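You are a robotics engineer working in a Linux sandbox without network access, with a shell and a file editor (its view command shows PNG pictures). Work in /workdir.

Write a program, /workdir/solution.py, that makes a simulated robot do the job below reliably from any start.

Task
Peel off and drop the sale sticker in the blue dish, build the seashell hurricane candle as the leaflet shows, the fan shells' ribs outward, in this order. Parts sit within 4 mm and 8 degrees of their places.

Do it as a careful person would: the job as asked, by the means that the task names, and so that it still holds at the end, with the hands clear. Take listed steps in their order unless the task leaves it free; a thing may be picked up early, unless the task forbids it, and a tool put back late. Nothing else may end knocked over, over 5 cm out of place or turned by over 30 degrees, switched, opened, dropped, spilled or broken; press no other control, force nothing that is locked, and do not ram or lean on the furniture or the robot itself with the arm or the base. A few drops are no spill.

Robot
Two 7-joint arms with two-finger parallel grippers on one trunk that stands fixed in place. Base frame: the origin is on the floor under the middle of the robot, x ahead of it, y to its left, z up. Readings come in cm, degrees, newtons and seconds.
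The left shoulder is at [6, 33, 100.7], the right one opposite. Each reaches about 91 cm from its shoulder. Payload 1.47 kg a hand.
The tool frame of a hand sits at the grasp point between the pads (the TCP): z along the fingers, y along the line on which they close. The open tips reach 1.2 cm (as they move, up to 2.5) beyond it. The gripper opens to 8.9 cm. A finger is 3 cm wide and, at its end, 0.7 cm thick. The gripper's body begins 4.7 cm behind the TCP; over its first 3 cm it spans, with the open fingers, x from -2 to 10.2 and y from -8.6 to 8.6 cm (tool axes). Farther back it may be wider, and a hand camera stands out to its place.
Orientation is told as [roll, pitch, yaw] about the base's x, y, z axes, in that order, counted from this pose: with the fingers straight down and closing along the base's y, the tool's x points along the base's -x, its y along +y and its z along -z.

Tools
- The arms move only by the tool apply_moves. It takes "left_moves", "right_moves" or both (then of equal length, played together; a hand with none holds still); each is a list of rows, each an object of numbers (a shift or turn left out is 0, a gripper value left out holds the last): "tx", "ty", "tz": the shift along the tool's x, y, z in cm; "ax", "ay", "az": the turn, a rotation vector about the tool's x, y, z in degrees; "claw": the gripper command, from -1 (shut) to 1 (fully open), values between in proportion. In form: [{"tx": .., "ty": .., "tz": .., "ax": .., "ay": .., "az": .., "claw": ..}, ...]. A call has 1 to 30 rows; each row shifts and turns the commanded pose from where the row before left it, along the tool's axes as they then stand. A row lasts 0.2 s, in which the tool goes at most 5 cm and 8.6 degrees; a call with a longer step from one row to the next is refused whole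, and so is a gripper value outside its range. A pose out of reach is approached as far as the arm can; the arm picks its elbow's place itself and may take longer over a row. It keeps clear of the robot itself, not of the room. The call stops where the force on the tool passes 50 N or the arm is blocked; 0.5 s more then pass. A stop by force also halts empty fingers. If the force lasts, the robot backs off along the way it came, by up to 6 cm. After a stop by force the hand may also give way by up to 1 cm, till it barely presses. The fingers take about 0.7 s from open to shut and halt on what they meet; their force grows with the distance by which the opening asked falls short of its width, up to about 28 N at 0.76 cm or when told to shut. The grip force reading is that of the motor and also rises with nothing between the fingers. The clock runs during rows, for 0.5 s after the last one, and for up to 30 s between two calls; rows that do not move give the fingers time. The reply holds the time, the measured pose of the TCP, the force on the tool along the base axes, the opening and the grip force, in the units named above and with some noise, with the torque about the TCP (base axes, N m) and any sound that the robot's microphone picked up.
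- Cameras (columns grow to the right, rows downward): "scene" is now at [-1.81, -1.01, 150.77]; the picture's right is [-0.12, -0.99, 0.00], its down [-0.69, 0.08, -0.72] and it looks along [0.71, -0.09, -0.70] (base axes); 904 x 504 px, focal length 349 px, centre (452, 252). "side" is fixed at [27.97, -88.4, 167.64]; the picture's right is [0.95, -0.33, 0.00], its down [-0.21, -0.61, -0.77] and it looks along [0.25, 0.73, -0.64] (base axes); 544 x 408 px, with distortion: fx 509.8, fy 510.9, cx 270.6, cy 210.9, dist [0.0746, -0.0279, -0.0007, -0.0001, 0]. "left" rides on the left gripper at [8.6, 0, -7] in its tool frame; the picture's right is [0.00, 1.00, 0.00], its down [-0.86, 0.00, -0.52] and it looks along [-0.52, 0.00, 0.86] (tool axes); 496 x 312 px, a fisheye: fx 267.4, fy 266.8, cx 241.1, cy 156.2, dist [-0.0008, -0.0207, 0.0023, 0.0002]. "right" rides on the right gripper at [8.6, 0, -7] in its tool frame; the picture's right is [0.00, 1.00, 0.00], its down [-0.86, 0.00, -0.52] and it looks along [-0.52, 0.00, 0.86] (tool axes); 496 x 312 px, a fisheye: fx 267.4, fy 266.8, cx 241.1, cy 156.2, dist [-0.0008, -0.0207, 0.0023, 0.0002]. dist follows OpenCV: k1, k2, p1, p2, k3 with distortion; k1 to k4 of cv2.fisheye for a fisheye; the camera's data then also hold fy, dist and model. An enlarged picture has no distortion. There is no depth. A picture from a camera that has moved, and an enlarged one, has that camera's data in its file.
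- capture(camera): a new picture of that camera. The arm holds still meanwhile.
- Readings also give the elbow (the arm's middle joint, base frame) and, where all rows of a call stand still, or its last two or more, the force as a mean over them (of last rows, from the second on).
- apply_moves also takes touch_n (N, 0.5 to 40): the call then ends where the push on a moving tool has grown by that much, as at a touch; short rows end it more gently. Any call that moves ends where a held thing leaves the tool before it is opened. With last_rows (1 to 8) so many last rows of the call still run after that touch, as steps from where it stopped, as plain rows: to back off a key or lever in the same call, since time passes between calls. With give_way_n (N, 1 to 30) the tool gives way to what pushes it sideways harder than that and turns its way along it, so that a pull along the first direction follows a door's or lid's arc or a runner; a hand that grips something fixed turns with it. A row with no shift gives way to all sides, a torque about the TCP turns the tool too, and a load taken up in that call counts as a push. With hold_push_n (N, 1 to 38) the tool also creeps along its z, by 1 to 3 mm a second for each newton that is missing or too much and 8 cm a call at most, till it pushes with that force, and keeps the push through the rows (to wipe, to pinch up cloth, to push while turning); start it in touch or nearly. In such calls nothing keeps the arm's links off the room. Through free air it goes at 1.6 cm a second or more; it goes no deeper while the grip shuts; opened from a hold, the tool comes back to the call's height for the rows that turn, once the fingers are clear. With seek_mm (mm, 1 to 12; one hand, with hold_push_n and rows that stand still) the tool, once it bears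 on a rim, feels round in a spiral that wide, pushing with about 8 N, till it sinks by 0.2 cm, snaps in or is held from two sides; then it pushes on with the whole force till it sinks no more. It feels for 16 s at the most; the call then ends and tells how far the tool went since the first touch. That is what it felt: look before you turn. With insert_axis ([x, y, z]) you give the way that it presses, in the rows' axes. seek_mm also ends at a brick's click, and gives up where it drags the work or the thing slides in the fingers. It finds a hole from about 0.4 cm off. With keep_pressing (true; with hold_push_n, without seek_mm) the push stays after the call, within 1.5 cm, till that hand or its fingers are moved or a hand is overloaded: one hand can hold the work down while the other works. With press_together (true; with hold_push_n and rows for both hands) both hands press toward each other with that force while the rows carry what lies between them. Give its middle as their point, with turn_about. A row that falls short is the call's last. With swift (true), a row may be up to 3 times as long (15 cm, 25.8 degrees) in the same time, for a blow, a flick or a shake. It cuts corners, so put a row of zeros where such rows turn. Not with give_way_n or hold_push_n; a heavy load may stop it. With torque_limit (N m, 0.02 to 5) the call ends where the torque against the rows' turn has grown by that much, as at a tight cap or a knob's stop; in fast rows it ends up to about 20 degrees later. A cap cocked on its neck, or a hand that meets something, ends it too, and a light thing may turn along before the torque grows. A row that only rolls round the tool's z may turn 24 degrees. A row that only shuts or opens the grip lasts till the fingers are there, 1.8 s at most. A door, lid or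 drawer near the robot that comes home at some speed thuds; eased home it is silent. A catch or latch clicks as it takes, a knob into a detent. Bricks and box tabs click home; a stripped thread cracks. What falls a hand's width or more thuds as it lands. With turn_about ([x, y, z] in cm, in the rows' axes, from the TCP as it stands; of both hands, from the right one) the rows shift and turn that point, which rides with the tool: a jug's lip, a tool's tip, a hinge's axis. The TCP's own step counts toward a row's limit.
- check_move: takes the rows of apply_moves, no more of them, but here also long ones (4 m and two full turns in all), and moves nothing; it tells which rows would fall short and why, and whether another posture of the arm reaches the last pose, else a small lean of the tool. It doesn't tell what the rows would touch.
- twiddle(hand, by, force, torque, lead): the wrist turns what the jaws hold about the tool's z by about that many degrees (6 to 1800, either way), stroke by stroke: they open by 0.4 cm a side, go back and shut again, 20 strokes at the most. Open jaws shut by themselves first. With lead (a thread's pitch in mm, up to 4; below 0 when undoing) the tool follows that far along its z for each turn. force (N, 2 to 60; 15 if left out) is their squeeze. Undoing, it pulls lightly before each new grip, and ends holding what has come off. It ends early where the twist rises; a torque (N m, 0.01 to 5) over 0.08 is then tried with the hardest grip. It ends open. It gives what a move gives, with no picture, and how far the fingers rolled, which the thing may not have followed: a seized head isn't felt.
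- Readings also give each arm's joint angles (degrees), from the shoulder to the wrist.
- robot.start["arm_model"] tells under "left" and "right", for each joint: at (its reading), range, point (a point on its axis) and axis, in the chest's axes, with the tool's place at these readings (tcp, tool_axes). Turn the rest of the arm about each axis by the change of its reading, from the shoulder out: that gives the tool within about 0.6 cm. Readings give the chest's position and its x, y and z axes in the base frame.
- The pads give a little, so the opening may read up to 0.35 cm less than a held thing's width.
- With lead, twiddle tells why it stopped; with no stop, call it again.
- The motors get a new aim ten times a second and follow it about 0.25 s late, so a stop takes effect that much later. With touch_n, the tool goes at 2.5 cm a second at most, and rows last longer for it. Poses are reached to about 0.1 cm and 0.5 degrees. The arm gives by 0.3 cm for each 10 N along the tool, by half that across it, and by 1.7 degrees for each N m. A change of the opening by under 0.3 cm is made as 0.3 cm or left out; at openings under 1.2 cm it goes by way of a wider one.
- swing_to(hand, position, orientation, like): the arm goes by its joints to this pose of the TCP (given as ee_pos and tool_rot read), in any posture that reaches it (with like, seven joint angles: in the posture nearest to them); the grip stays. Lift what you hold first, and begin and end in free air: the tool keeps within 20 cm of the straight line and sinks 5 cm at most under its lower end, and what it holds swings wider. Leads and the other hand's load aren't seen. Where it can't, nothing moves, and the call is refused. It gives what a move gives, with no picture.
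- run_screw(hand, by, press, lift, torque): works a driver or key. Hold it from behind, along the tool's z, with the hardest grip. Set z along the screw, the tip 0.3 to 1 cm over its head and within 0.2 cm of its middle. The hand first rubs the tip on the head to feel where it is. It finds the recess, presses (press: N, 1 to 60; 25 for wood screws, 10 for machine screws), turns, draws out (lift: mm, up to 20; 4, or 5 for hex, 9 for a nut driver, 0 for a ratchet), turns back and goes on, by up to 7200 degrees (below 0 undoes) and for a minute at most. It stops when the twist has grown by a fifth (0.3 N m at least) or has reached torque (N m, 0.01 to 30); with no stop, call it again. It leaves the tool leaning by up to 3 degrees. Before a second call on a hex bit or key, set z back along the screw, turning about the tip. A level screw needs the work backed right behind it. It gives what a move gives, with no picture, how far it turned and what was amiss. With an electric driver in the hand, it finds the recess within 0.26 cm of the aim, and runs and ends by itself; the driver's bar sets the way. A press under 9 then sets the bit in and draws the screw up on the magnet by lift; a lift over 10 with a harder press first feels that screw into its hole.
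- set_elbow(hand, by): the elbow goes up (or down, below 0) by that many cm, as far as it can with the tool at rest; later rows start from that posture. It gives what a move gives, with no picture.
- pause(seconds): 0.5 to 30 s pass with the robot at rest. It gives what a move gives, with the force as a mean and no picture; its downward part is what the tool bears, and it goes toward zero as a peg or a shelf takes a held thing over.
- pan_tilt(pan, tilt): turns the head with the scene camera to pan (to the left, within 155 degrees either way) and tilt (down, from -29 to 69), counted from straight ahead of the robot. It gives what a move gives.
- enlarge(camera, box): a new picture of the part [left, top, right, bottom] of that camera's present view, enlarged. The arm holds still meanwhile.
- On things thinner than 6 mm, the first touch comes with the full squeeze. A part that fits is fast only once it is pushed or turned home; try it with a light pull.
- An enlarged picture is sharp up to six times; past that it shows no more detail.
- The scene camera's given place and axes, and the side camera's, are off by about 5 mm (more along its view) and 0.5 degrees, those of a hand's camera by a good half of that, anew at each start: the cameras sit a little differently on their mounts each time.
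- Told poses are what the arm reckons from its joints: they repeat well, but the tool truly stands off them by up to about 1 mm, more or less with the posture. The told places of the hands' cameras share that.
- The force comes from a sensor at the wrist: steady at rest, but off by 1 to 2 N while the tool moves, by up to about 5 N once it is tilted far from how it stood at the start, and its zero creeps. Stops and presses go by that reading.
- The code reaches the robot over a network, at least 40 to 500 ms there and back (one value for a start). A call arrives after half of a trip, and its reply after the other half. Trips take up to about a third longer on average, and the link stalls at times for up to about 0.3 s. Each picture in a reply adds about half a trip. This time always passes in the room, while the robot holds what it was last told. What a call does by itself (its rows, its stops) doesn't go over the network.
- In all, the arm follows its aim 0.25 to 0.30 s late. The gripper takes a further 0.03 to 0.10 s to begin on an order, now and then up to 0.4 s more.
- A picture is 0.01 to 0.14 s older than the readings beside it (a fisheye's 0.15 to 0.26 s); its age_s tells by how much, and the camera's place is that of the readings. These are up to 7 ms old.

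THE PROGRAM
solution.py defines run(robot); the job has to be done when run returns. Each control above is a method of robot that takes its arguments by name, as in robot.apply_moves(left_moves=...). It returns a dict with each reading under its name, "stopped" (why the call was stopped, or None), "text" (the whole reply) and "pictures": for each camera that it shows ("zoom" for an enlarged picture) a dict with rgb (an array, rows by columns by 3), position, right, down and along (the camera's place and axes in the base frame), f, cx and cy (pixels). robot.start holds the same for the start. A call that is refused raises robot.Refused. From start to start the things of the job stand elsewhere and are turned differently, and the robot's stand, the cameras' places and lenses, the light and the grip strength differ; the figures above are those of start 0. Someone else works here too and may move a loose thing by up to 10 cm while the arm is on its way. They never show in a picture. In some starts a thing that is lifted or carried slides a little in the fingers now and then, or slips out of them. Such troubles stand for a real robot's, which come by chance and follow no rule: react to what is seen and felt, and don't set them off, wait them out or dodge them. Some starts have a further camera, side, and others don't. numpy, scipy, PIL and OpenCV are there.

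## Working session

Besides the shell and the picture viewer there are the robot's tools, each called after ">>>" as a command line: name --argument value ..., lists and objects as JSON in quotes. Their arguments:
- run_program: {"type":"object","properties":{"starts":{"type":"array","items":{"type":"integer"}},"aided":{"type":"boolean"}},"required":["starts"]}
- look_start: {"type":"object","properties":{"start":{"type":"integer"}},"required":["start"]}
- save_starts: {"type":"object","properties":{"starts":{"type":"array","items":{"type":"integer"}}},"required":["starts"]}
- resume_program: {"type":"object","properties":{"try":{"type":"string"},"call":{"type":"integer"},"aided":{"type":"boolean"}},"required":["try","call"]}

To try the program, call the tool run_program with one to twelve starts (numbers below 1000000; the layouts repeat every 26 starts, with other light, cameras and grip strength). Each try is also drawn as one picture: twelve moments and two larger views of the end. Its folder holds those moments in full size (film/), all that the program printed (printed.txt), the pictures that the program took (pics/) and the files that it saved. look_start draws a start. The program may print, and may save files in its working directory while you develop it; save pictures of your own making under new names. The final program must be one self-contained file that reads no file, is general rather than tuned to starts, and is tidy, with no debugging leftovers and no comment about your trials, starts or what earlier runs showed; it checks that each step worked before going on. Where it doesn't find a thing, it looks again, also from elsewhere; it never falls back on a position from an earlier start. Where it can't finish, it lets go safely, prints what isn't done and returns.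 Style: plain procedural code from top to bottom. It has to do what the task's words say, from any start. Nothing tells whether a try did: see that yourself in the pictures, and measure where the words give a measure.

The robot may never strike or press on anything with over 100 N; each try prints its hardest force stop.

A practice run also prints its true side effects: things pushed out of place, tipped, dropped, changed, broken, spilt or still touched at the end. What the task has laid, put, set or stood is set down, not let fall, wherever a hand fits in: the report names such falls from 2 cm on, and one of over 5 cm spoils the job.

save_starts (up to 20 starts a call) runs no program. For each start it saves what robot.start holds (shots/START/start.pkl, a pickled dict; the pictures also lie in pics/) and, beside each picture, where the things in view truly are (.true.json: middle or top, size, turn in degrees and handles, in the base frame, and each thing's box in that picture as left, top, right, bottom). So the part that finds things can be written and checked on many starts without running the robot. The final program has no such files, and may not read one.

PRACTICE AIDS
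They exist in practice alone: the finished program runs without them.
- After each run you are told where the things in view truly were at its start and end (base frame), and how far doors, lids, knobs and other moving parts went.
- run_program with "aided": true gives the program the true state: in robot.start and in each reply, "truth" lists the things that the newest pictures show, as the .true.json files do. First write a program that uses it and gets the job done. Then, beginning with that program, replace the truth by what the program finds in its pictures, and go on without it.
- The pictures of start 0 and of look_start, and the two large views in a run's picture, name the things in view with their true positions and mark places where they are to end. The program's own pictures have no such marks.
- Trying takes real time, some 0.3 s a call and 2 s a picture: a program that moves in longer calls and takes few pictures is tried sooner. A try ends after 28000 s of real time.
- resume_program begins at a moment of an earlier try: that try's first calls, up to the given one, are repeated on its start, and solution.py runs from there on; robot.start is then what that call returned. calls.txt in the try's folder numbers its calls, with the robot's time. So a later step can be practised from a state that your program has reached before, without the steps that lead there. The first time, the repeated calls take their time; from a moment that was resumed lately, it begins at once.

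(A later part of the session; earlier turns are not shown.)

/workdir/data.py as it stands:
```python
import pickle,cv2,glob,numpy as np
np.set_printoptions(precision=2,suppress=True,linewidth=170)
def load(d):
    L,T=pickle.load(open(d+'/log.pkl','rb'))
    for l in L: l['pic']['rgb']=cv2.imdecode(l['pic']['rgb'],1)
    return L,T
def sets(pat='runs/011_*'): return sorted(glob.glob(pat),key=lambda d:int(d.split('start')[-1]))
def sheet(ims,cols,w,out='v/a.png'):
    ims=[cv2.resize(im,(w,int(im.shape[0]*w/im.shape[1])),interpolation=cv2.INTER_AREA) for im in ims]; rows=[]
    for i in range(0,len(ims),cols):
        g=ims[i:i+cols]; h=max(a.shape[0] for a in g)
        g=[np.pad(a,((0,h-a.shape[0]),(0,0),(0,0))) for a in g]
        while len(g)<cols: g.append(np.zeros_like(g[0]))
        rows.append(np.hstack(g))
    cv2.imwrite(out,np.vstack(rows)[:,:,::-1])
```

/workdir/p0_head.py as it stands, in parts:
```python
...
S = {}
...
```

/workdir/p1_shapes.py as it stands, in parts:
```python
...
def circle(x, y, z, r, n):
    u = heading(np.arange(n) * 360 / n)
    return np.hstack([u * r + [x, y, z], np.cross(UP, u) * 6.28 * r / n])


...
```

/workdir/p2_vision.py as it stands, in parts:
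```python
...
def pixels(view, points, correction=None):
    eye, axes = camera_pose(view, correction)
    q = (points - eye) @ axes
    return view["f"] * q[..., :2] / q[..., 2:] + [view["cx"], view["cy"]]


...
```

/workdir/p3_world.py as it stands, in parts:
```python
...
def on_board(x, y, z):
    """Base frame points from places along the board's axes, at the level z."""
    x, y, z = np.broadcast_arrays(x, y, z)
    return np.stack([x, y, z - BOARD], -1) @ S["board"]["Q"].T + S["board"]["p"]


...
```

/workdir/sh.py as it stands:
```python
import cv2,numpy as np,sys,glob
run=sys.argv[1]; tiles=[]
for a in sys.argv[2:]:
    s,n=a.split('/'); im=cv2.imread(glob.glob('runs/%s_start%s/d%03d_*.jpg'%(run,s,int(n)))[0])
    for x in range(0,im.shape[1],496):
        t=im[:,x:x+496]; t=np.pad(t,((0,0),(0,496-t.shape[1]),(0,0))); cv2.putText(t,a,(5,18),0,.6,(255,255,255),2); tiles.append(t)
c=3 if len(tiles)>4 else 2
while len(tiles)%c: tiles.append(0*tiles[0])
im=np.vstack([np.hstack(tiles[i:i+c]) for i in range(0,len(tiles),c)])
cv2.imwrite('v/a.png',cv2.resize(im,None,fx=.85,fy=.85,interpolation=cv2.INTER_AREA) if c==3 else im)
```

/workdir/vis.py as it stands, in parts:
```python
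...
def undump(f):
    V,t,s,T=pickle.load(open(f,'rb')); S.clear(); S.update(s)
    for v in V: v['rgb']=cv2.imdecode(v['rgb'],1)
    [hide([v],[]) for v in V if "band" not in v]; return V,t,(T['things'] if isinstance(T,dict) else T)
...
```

View /workdir/v/a.png

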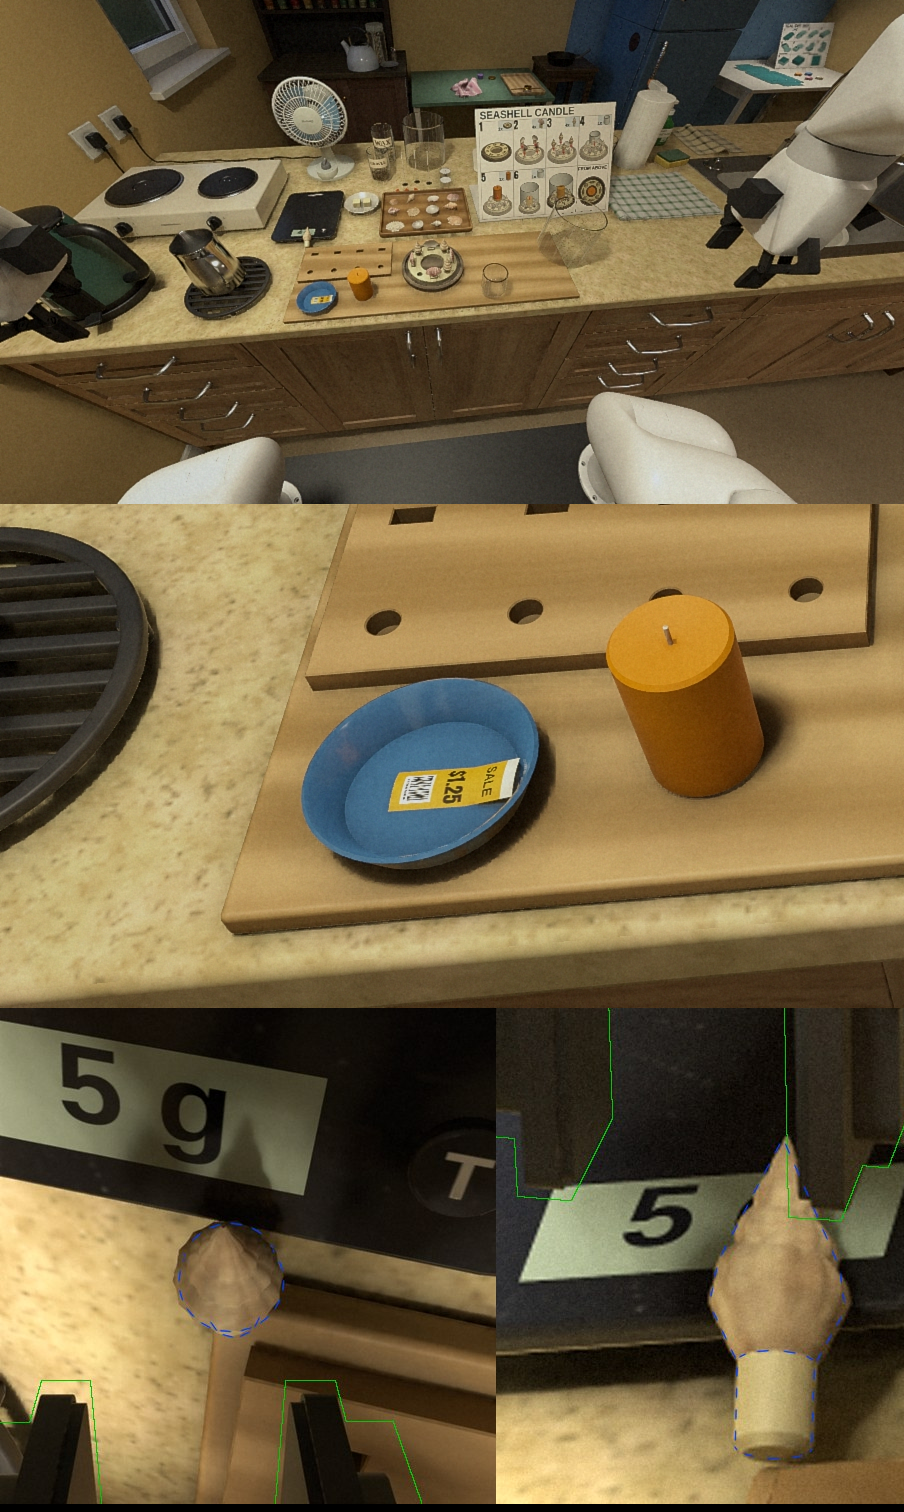

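```bash
cd /workdir && python - <<'EOF'
import json,glob,numpy as np,pickle
np.set_printoptions(precision=1,suppress=True)
seen={}
for s in range(26):
    T={}
    for f in glob.glob('shots/%d/**/*.true.json'%s,recursive=True):
        j=json.load(open(f)); j=j['things'] if isinstance(j,dict) else j
        for t in j: T[(t['name'],tuple(np.round(t.get('centre',t.get('top',[0,0,0])),0)))]=t
    T=list(T.values()); b=[t for t in T if t['name']=='project board'][0]; a=np.radians(b['yaw']+90); R=np.array([[np.cos(a),-np.sin(a),0],[np.sin(a),np.cos(a),0],[0,0,1]])
    for t in T:
        if 'centre' not in t: continue
        c=(np.array(t['centre'])-[*b['centre'][:2],0])@R
        if not any(k in t['name'] for k in('spiral','fan shell','glass','candle','dish','bed','sticker','board')): seen.setdefault(t['name'],set()).add((tuple(c.round(0)),tuple(t.get('size',())),round(t.get('yaw',0)-b['yaw']-90)))
        if 'spiral' in t['name'] and t['tilt']>12: print(s,'board',b['centre'][:2],'spiral',c,'tilt',t['tilt'],'yaw',t['yaw'],t.get('z',''),{k:v for k,v in t.items() if k in('up','axis')})
for k,v in seen.items(): print(k,[(np.array(a),b,c) for a,b,c in list(v)[:3]])
st=pickle.load(open('shots/0/start.pkl','rb')); print(st['arm_model']['left']['range'], st['arm_model']['left']['at']); print(np.array(st['arm_model']['left']['point'])); print(np.array(st['arm_model']['left']['axis']).round(2))
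EOF
cat off.py; grep -n " 77[0-9]\.\| 78[0-9]\." runs/020_start8/calls.txt
```

```text
# offline planner check on the 26 layouts, from the true places
from vis import *
import json,glob,sys
NAME={'fan':'fan shell','spiral':'spiral','glass':'small glass','candle':'candle','chimney':'chimney','dish':'blue dish'}
HC={'fan':2.2,'spiral':2.8,'glass':3.1,'candle':3.75,'chimney':6,'dish':.95}
def truth(n):
    T=[]
    for f in glob.glob('shots/%d/pics/*.true.json'%n):
        j=json.load(open(f)); T+=j['things'] if isinstance(j,dict) else j
    return T
for n in map(int,sys.argv[1:]):
    T=truth(n); f=np.mean([t['centre'] for t in tr(T,'fan shell')],0); b=tr(T,'wax bed')[0]; nf=len(tr(T,'fan shell'))
    B=tr(T,'project board'); B=np.array(B[0]['centre']) if B else f-[7.45,21.1,0]; B[2]=BOARD
    S.update(board=dict(p=B,Q=np.eye(3)),bed=dict(kind='bed',p=np.array(b['centre']),Q=yawed(b['yaw'])),loose=[],seated=[],shifted=[],named=0,troubles=0,held=dict.fromkeys(SHOULDER),
      reading={h+k:v for h in SHOULDER for k,v in(('_ee_pos',[30,0,120]),('_tool_rot',[0,0,0]))})
    for k in NAME:
        for t in tr(T,NAME[k]):
            Q=yawed(t['yaw']+270); c=np.array(t['centre'])
            if t['tilt']>3 and k=='spiral': Q=leaning(180 if t['tilt']<55 else 0,t['tilt'])
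            if t['tilt']>3 and k=='chimney': Q=leaning(-90,t['tilt'])
            S['named']+=1; S['loose'].append(dict(kind=k,p=c-Q[:,2]*HC[k],Q=Q,name=S['named'],sticker=k=='glass'))
    out=[]; t0=time.time()
    def do(pl):
        t,g=pl['thing'],pl['goal']; v=GRIP[t['kind']][3][pl['grip'][1]]
        out.append('%s:%s%s>%s%s(%.0f)'%(pl['hand'][0].upper(),t['kind'][:2],t.get('seat','' if tilt_of(t['Q'])<12 else '~%.0f'%tilt_of(t['Q'])),g.get('seat','air' if g['p'][2]>95 else 'lie' if tilt_of(g['Q'])>30 else 'spot'),'/%d'%v[4] if v[4] else '',pl['cost']+.02*g['p'][0]))
        forget(t)
        if 'seat' in g: S['seated'].append(g['seat'])
        else: S['named']+=1; S['loose'].append(dict(kind=t['kind'],p=g['p'],Q=g['Q'],name=S['named'],sticker=g.get('sticker',False)))
    for i in range(3):
        G=[t for t in S['loose'] if t.get('sticker')]; goals=peeling_places(); pl=choose(G,goals,['right'])
        if pl: do(pl); g=S['loose'].pop(); g['sticker']=False; S['loose'].append(dict(free_spots(g)[0],name=99)); break
        pl=make_way(G,goals,['right'])
        if not pl: out.append('NOPEEL'); break
        do(pl)
    for kind in('fan','spiral','glass','candle','chimney'):
        for i in range(12):
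            if not [t for t in S['loose'] if t['kind']==kind]: break
            pl=next_move(kind)
            if not pl: out.append('NONE-'+kind); break
            do(pl)
    print(n,' '.join(out),'%.0fs'%(time.time()-t0),flush=True)
544:544 770.4 s apply_moves
545:545 772.0 s apply_moves
546:546 773.1 s pause
547:547 773.2 s enlarge
548:548 773.3 s enlarge
549:549 774.6 s apply_moves
550:550 776.0 s apply_moves
551:551 780.5 s apply_moves
552:552 783.2 s apply_moves
553:553 784.2 s apply_moves
554:554 785.3 s apply_moves
555:555 786.9 s apply_movesTraceback (most recent call last):
  File "<stdin>", line 9, in <module>
IndexError: list index out of range
```

```bash
cd /workdir && cat > t22.py <<'EOF'
import json,glob,numpy as np,pickle
np.set_printoptions(precision=1,suppress=True)
seen={}
for s in range(26):
    T={}
    for f in glob.glob('shots/%d/**/*.true.json'%s,recursive=True):
        j=json.load(open(f)); j=j['things'] if isinstance(j,dict) else j
        for t in j: T[(t['name'],tuple(np.round(t.get('centre',t.get('top',[0,0,0])),0)))]=t
    T=list(T.values()); B=[t for t in T if t['name']=='project board']
    if not B:
        f=np.mean([t['centre'] for t in T if 'fan shell' in t['name']],0); B=[dict(centre=list(f-[7.45,21.1,0]),yaw=-90)]
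    b=B[0]; a=np.radians(b['yaw']+90); R=np.array([[np.cos(a),-np.sin(a),0],[np.sin(a),np.cos(a),0],[0,0,1]])
    for t in T:
        if 'centre' not in t: continue
        c=(np.array(t['centre'])-[*b['centre'][:2],0])@R
        if not any(k in t['name'] for k in('spiral','fan shell','glass','candle','dish','bed','sticker','board')): seen.setdefault(t['name'],set()).add((tuple(c.round(0)),tuple(t.get('size',())),round(t.get('yaw',0)-b['yaw']-90)))
        if 'spiral' in t['name'] and t['tilt']>12: print(s,'board',np.array(b['centre'][:2]),'spiral',c,'tilt',t['tilt'],'yaw',t['yaw'],{k:v for k,v in t.items() if k not in('name','centre','tilt','yaw','size','box')})
for k,v in seen.items(): print(k,[(np.array(a),b,c) for a,b,c in list(v)[:3]])
st=pickle.load(open('shots/0/start.pkl','rb')); print(st['arm_model']['left']['range'], st['arm_model']['left']['at']); print(np.array(st['arm_model']['left']['point'])); print(np.array(st['arm_model']['left']['axis']).round(2).tolist())
EOF
python t22.py
```

```text
8 board [ 48.8 -11. ] spiral [11.  21.3 93.4] tilt 45 yaw 24.0 {'foot_top_z': [90.5, 96.3]}
8 board [ 48.8 -11. ] spiral [14.1 16.9 92. ] tilt 89 yaw 91.0 {'foot_top_z': [90.5, 93.5]}
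9 board [ 53.8 -11. ] spiral [11.4 13.9 93.3] tilt 47 yaw -88.0 {'foot_top_z': [90.6, 95.9]}
11 board [58.8 -6. ] spiral [-10.   36.3  92. ] tilt 98 yaw 156.0 {'foot_top_z': [90.3, 93.7]}
12 board [ 58.8 -16. ] spiral [14.2 24.7 92. ] tilt 94 yaw 90.0 {'foot_top_z': [90.4, 93.6]}
13 board [48.8 -1. ] spiral [13.7 32.4 93.6] tilt 65 yaw 70.0 {'foot_top_z': [91.2, 96.1]}
16 board [53.8 -6. ] spiral [13.7 28.6 93.6] tilt 63 yaw -90.0 {'foot_top_z': [91.5, 95.8]}
22 board [58.8 -6. ] spiral [14.7 15.8 92. ] tilt 81 yaw 95.0 {'foot_top_z': [90.1, 93.9]}
23 board [48.8 -1. ] spiral [-8.8 36.3 92. ] tilt 81 yaw 18.0 {'foot_top_z': [90.3, 93.8]}
25 board [ 58.8 -11. ] spiral [14.8 22.8 92. ] tilt 81 yaw -90.0 {'foot_top_z': [90.6, 93.4]}
wax pouring pitcher [(array([ 1., 46., 99.]), (14.4, 9.9, 12.6), -131), (array([ 0., 48., 99.]), (14.4, 9.9, 12.6), -130)]
kettle lid [(array([  1.,  76., 112.]), (), 0), (array([  1.,  73., 112.]), (), 0), (array([  1.,  75., 112.]), (), 0)]
kettle switch [(array([-9., 68., 95.]), (), 0), (array([-8., 70., 95.]), (), 0)]
scallop shell [(array([18., 10., 92.]), (5.2, 4.4, 1.0), -86)]
whelk shell [(array([17., -2., 92.]), (3.5, 1.7, 1.7), 64)]
trivet [(array([ 0., 48., 92.]), (18.0, 18.0, 1.8), -90)]
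kettle [(array([  1.,  73., 102.]), (21.9, 15.6, 19.6), -90)]
[[-175.0, 175.0], [-116.0, 118.0], [-175.0, 175.0], [-3.0, 181.0], [-175.0, 175.0], [-95.0, 178.0], [-175.0, 175.0]] [44.04, -23.43, -11.08, 98.87, -4.53, 104.18, -147.27]
[[ 6.  33.   0. ]
 [ 6.  33.   0. ]
 [-2.4 41.1 26.9]
 [ 1.7 38.5 28.9]
 [28.4 22.1 44.8]
 [28.4 22.1 44.8]
 [34.8 18.  35.1]]
[[0.0, 0.0, -1.0], [0.7, 0.72, 0.0], [0.29, -0.28, -0.92], [0.56, 0.83, -0.08], [-0.82, 0.52, -0.24], [0.54, 0.84, 0.0], [0.0, -0.0, 1.0]]
```

```bash
cd /workdir && cat > t23.py <<'EOF'
exec(open('vis.py').read())
rows=[]
for d in('020_start13','020_start8'):
    f=sorted(glob.glob('runs/%s/d*_area.pkl'%d))
    f=[x for x in f if undump(x) and undump(x)[1][0][1]>S['bed']['p'][1]][0]; V,t,T=undump(f)
    k=14; X,Y=np.meshgrid(np.arange(34,2,-1/k),np.arange(44,8,-1/k),indexing='ij'); row=[]
    for v in V:
        u=pixels(v,on_board(X,Y,93.0)).astype('float32'); im=cv2.remap(v['rgb'],u[...,0],u[...,1],cv2.INTER_CUBIC).astype(float); im=(255*(im/np.percentile(im,98)).clip(0,1)**.6).astype('uint8')
        for x in range(5,35,5): cv2.line(im,(0,int((34-x)*k)),(12,int((34-x)*k)),(255,0,0)); cv2.putText(im,str(x),(12,int((34-x)*k)),0,.4,(255,0,0))
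        for x in range(5,35,5):
          for y in range(10,45,5): cv2.circle(im,(int((44-y)*k),int((34-x)*k)),1,(0,255,255),-1)
        for y in range(10,45,5): cv2.putText(im,str(y),(int((44-y)*k),12),0,.4,(255,0,0))
        row.append(im)
    rows.append(np.hstack(row))
cv2.imwrite('v/a.png',np.vstack(rows)[:,:,::-1])
EOF
python t23.py
```

```text
(no output)
```

View /workdir/v/a.png

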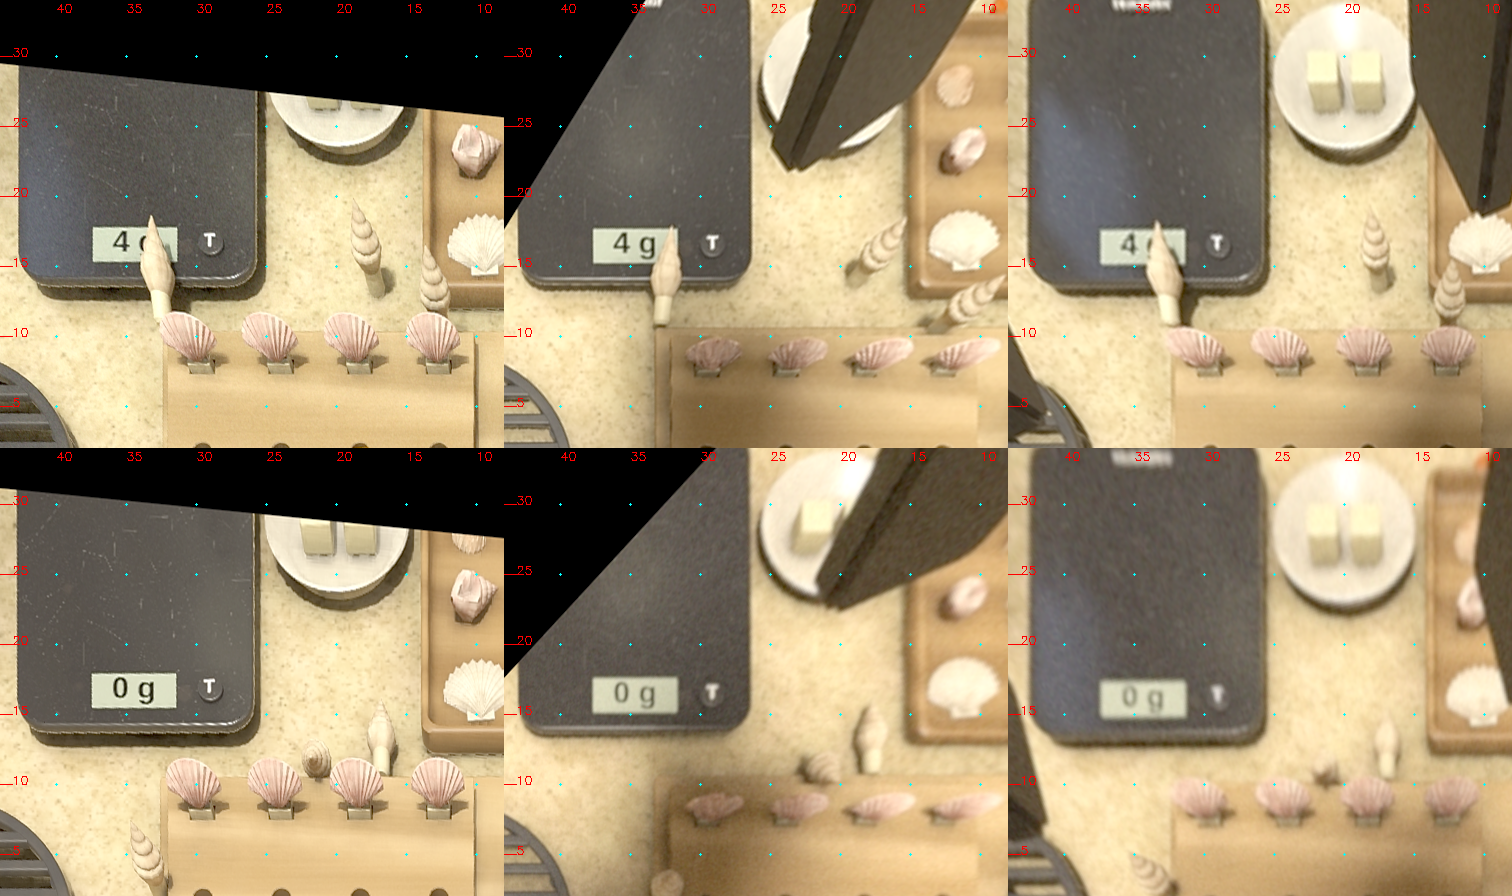

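```bash
cd /workdir && cat > t24.py <<'EOF'
import json,glob,numpy as np,cv2
tiles=[]
for s in(11,12,16,22,23,25):
    for cam in('scene','left'):
        f=glob.glob('shots/%d/pics/*%s.true.json'%(s,cam))[0]; j=json.load(open(f)); j=j['things'] if isinstance(j,dict) else j
        im=cv2.imread(f.replace('.true.json','.png')); L=[t for t in j if 'spiral' in t['name'] and t['tilt']>12]
        if not L: tiles.append(np.zeros((360,360,3),'uint8')); continue
        b=L[0]['box']; c=((b[0]+b[2])/2,(b[1]+b[3])/2); h=36 if cam=='scene' else 50
        t=cv2.resize(cv2.getRectSubPix(im,(2*h,2*h),c),(360,360),interpolation=cv2.INTER_CUBIC).astype(float); t=(255*(t/np.percentile(t,99)).clip(0,1)**.8).astype('uint8')
        cv2.putText(t,'%d %s'%(s,cam),(5,18),0,.6,(0,0,255),2); tiles.append(t)
cv2.imwrite('v/a.png',np.vstack([np.hstack(tiles[i:i+4]) for i in(0,4,8)]))
EOF
python t24.py
```

```text
(no output)
```

View /workdir/v/a.png

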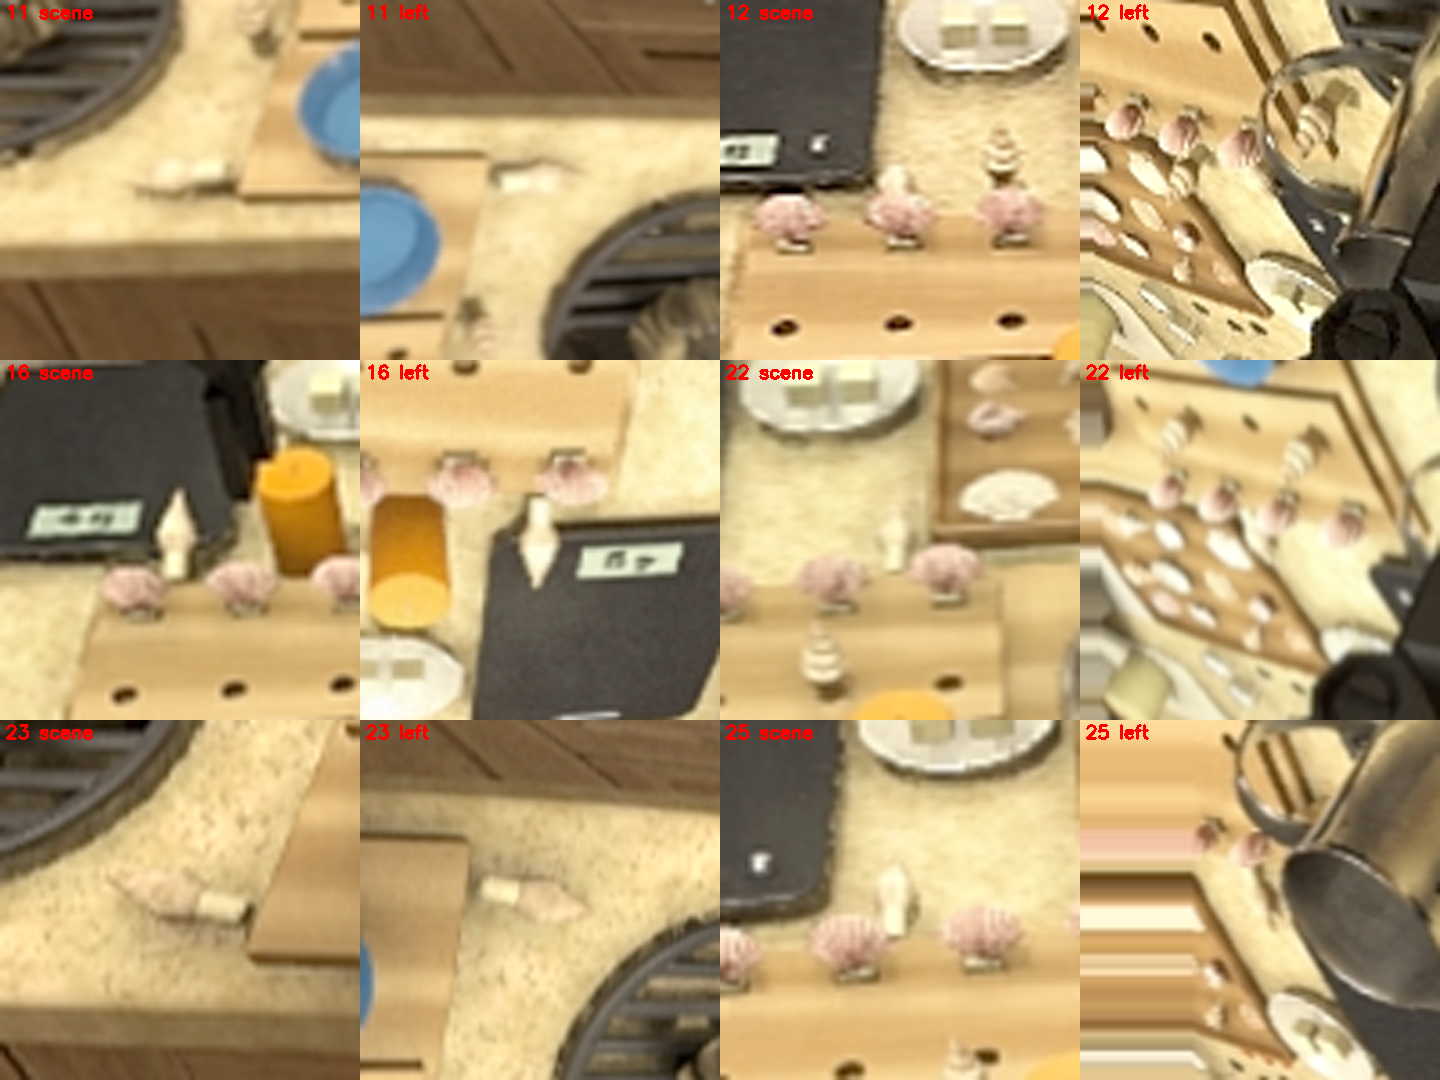

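```bash
cd /workdir && grep -n "sight" runs/020_start8/log.txt | sed -n '11,40p' | cut -c1-130; python sh.py 020 8/53 8/48 8/92 2>&1 | tail -1
```

```text
91: 524   sight spiral 0.39 0.40 moved 0.27 err[ 0.21 -0.18  0.  ] t0/0 #48
92: 529   sight spiral 0.47 0.47 moved 0.04 err[ 0.2  -0.14  0.  ] t0/0 #49
100: 562   sight spiral 0.44 0.44 moved 0.06 err[-0.08 -0.16  0.  ] t0/0 #53
101: 567   sight spiral None 0.39  err[-0.08 -0.16  0.  ] t0/0 #54
107: 712   sight spiral 0.53 0.53 moved 0.13 err[ 0.07 -0.1   0.  ] t0/0 #61
108: 717   sight spiral 0.67 0.67 moved 0.09 err[-0.01 -0.12  0.  ] t0/0 #62
117: 769   sight spiral 0.48 0.48 moved 0.43 err[ 0.17 -0.16  0.21] t88/88 #67
118: 773   sight spiral 0.48 0.48 moved 0.09 err[ 0.22 -0.16  0.13] t90/88 #68
126: 952   sight spiral 0.84 0.84 moved 0.13 err[-0.   -0.06  0.34] t80/81 #75
127: 957   sight spiral 0.73 0.73 moved 0.16 err[ 0.06 -0.08  0.2 ] t81/81 #76
134:1036   sight spiral 0.60 0.60 moved 0.15 err[-0.01 -0.06  0.2 ] t79/81 #79
135:1040   sight spiral 0.41 0.41 moved 0.10 err[ 0.03 -0.08  0.29] t83/81 #80
141:1068   sight spiral 0.41 0.42 moved 0.14 err[ 0.06 -0.17  0.  ] t0/0 #82
142:1073   sight spiral 0.37 0.37 moved 0.12 err[-0.06 -0.14  0.  ] t0/0 #83
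152:1137   sight glass None 0.17  err[3.09 4.6  0.  ] t0/0 #89
IndexError: list index out of range
```

```bash
cd /workdir && python sh.py 020 8/54 8/48 8/83 8/80 8/68 && ls -la v/a.png
```

```text
-rw-r--r-- 1 agent agent 1850000 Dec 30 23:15 v/a.png
```

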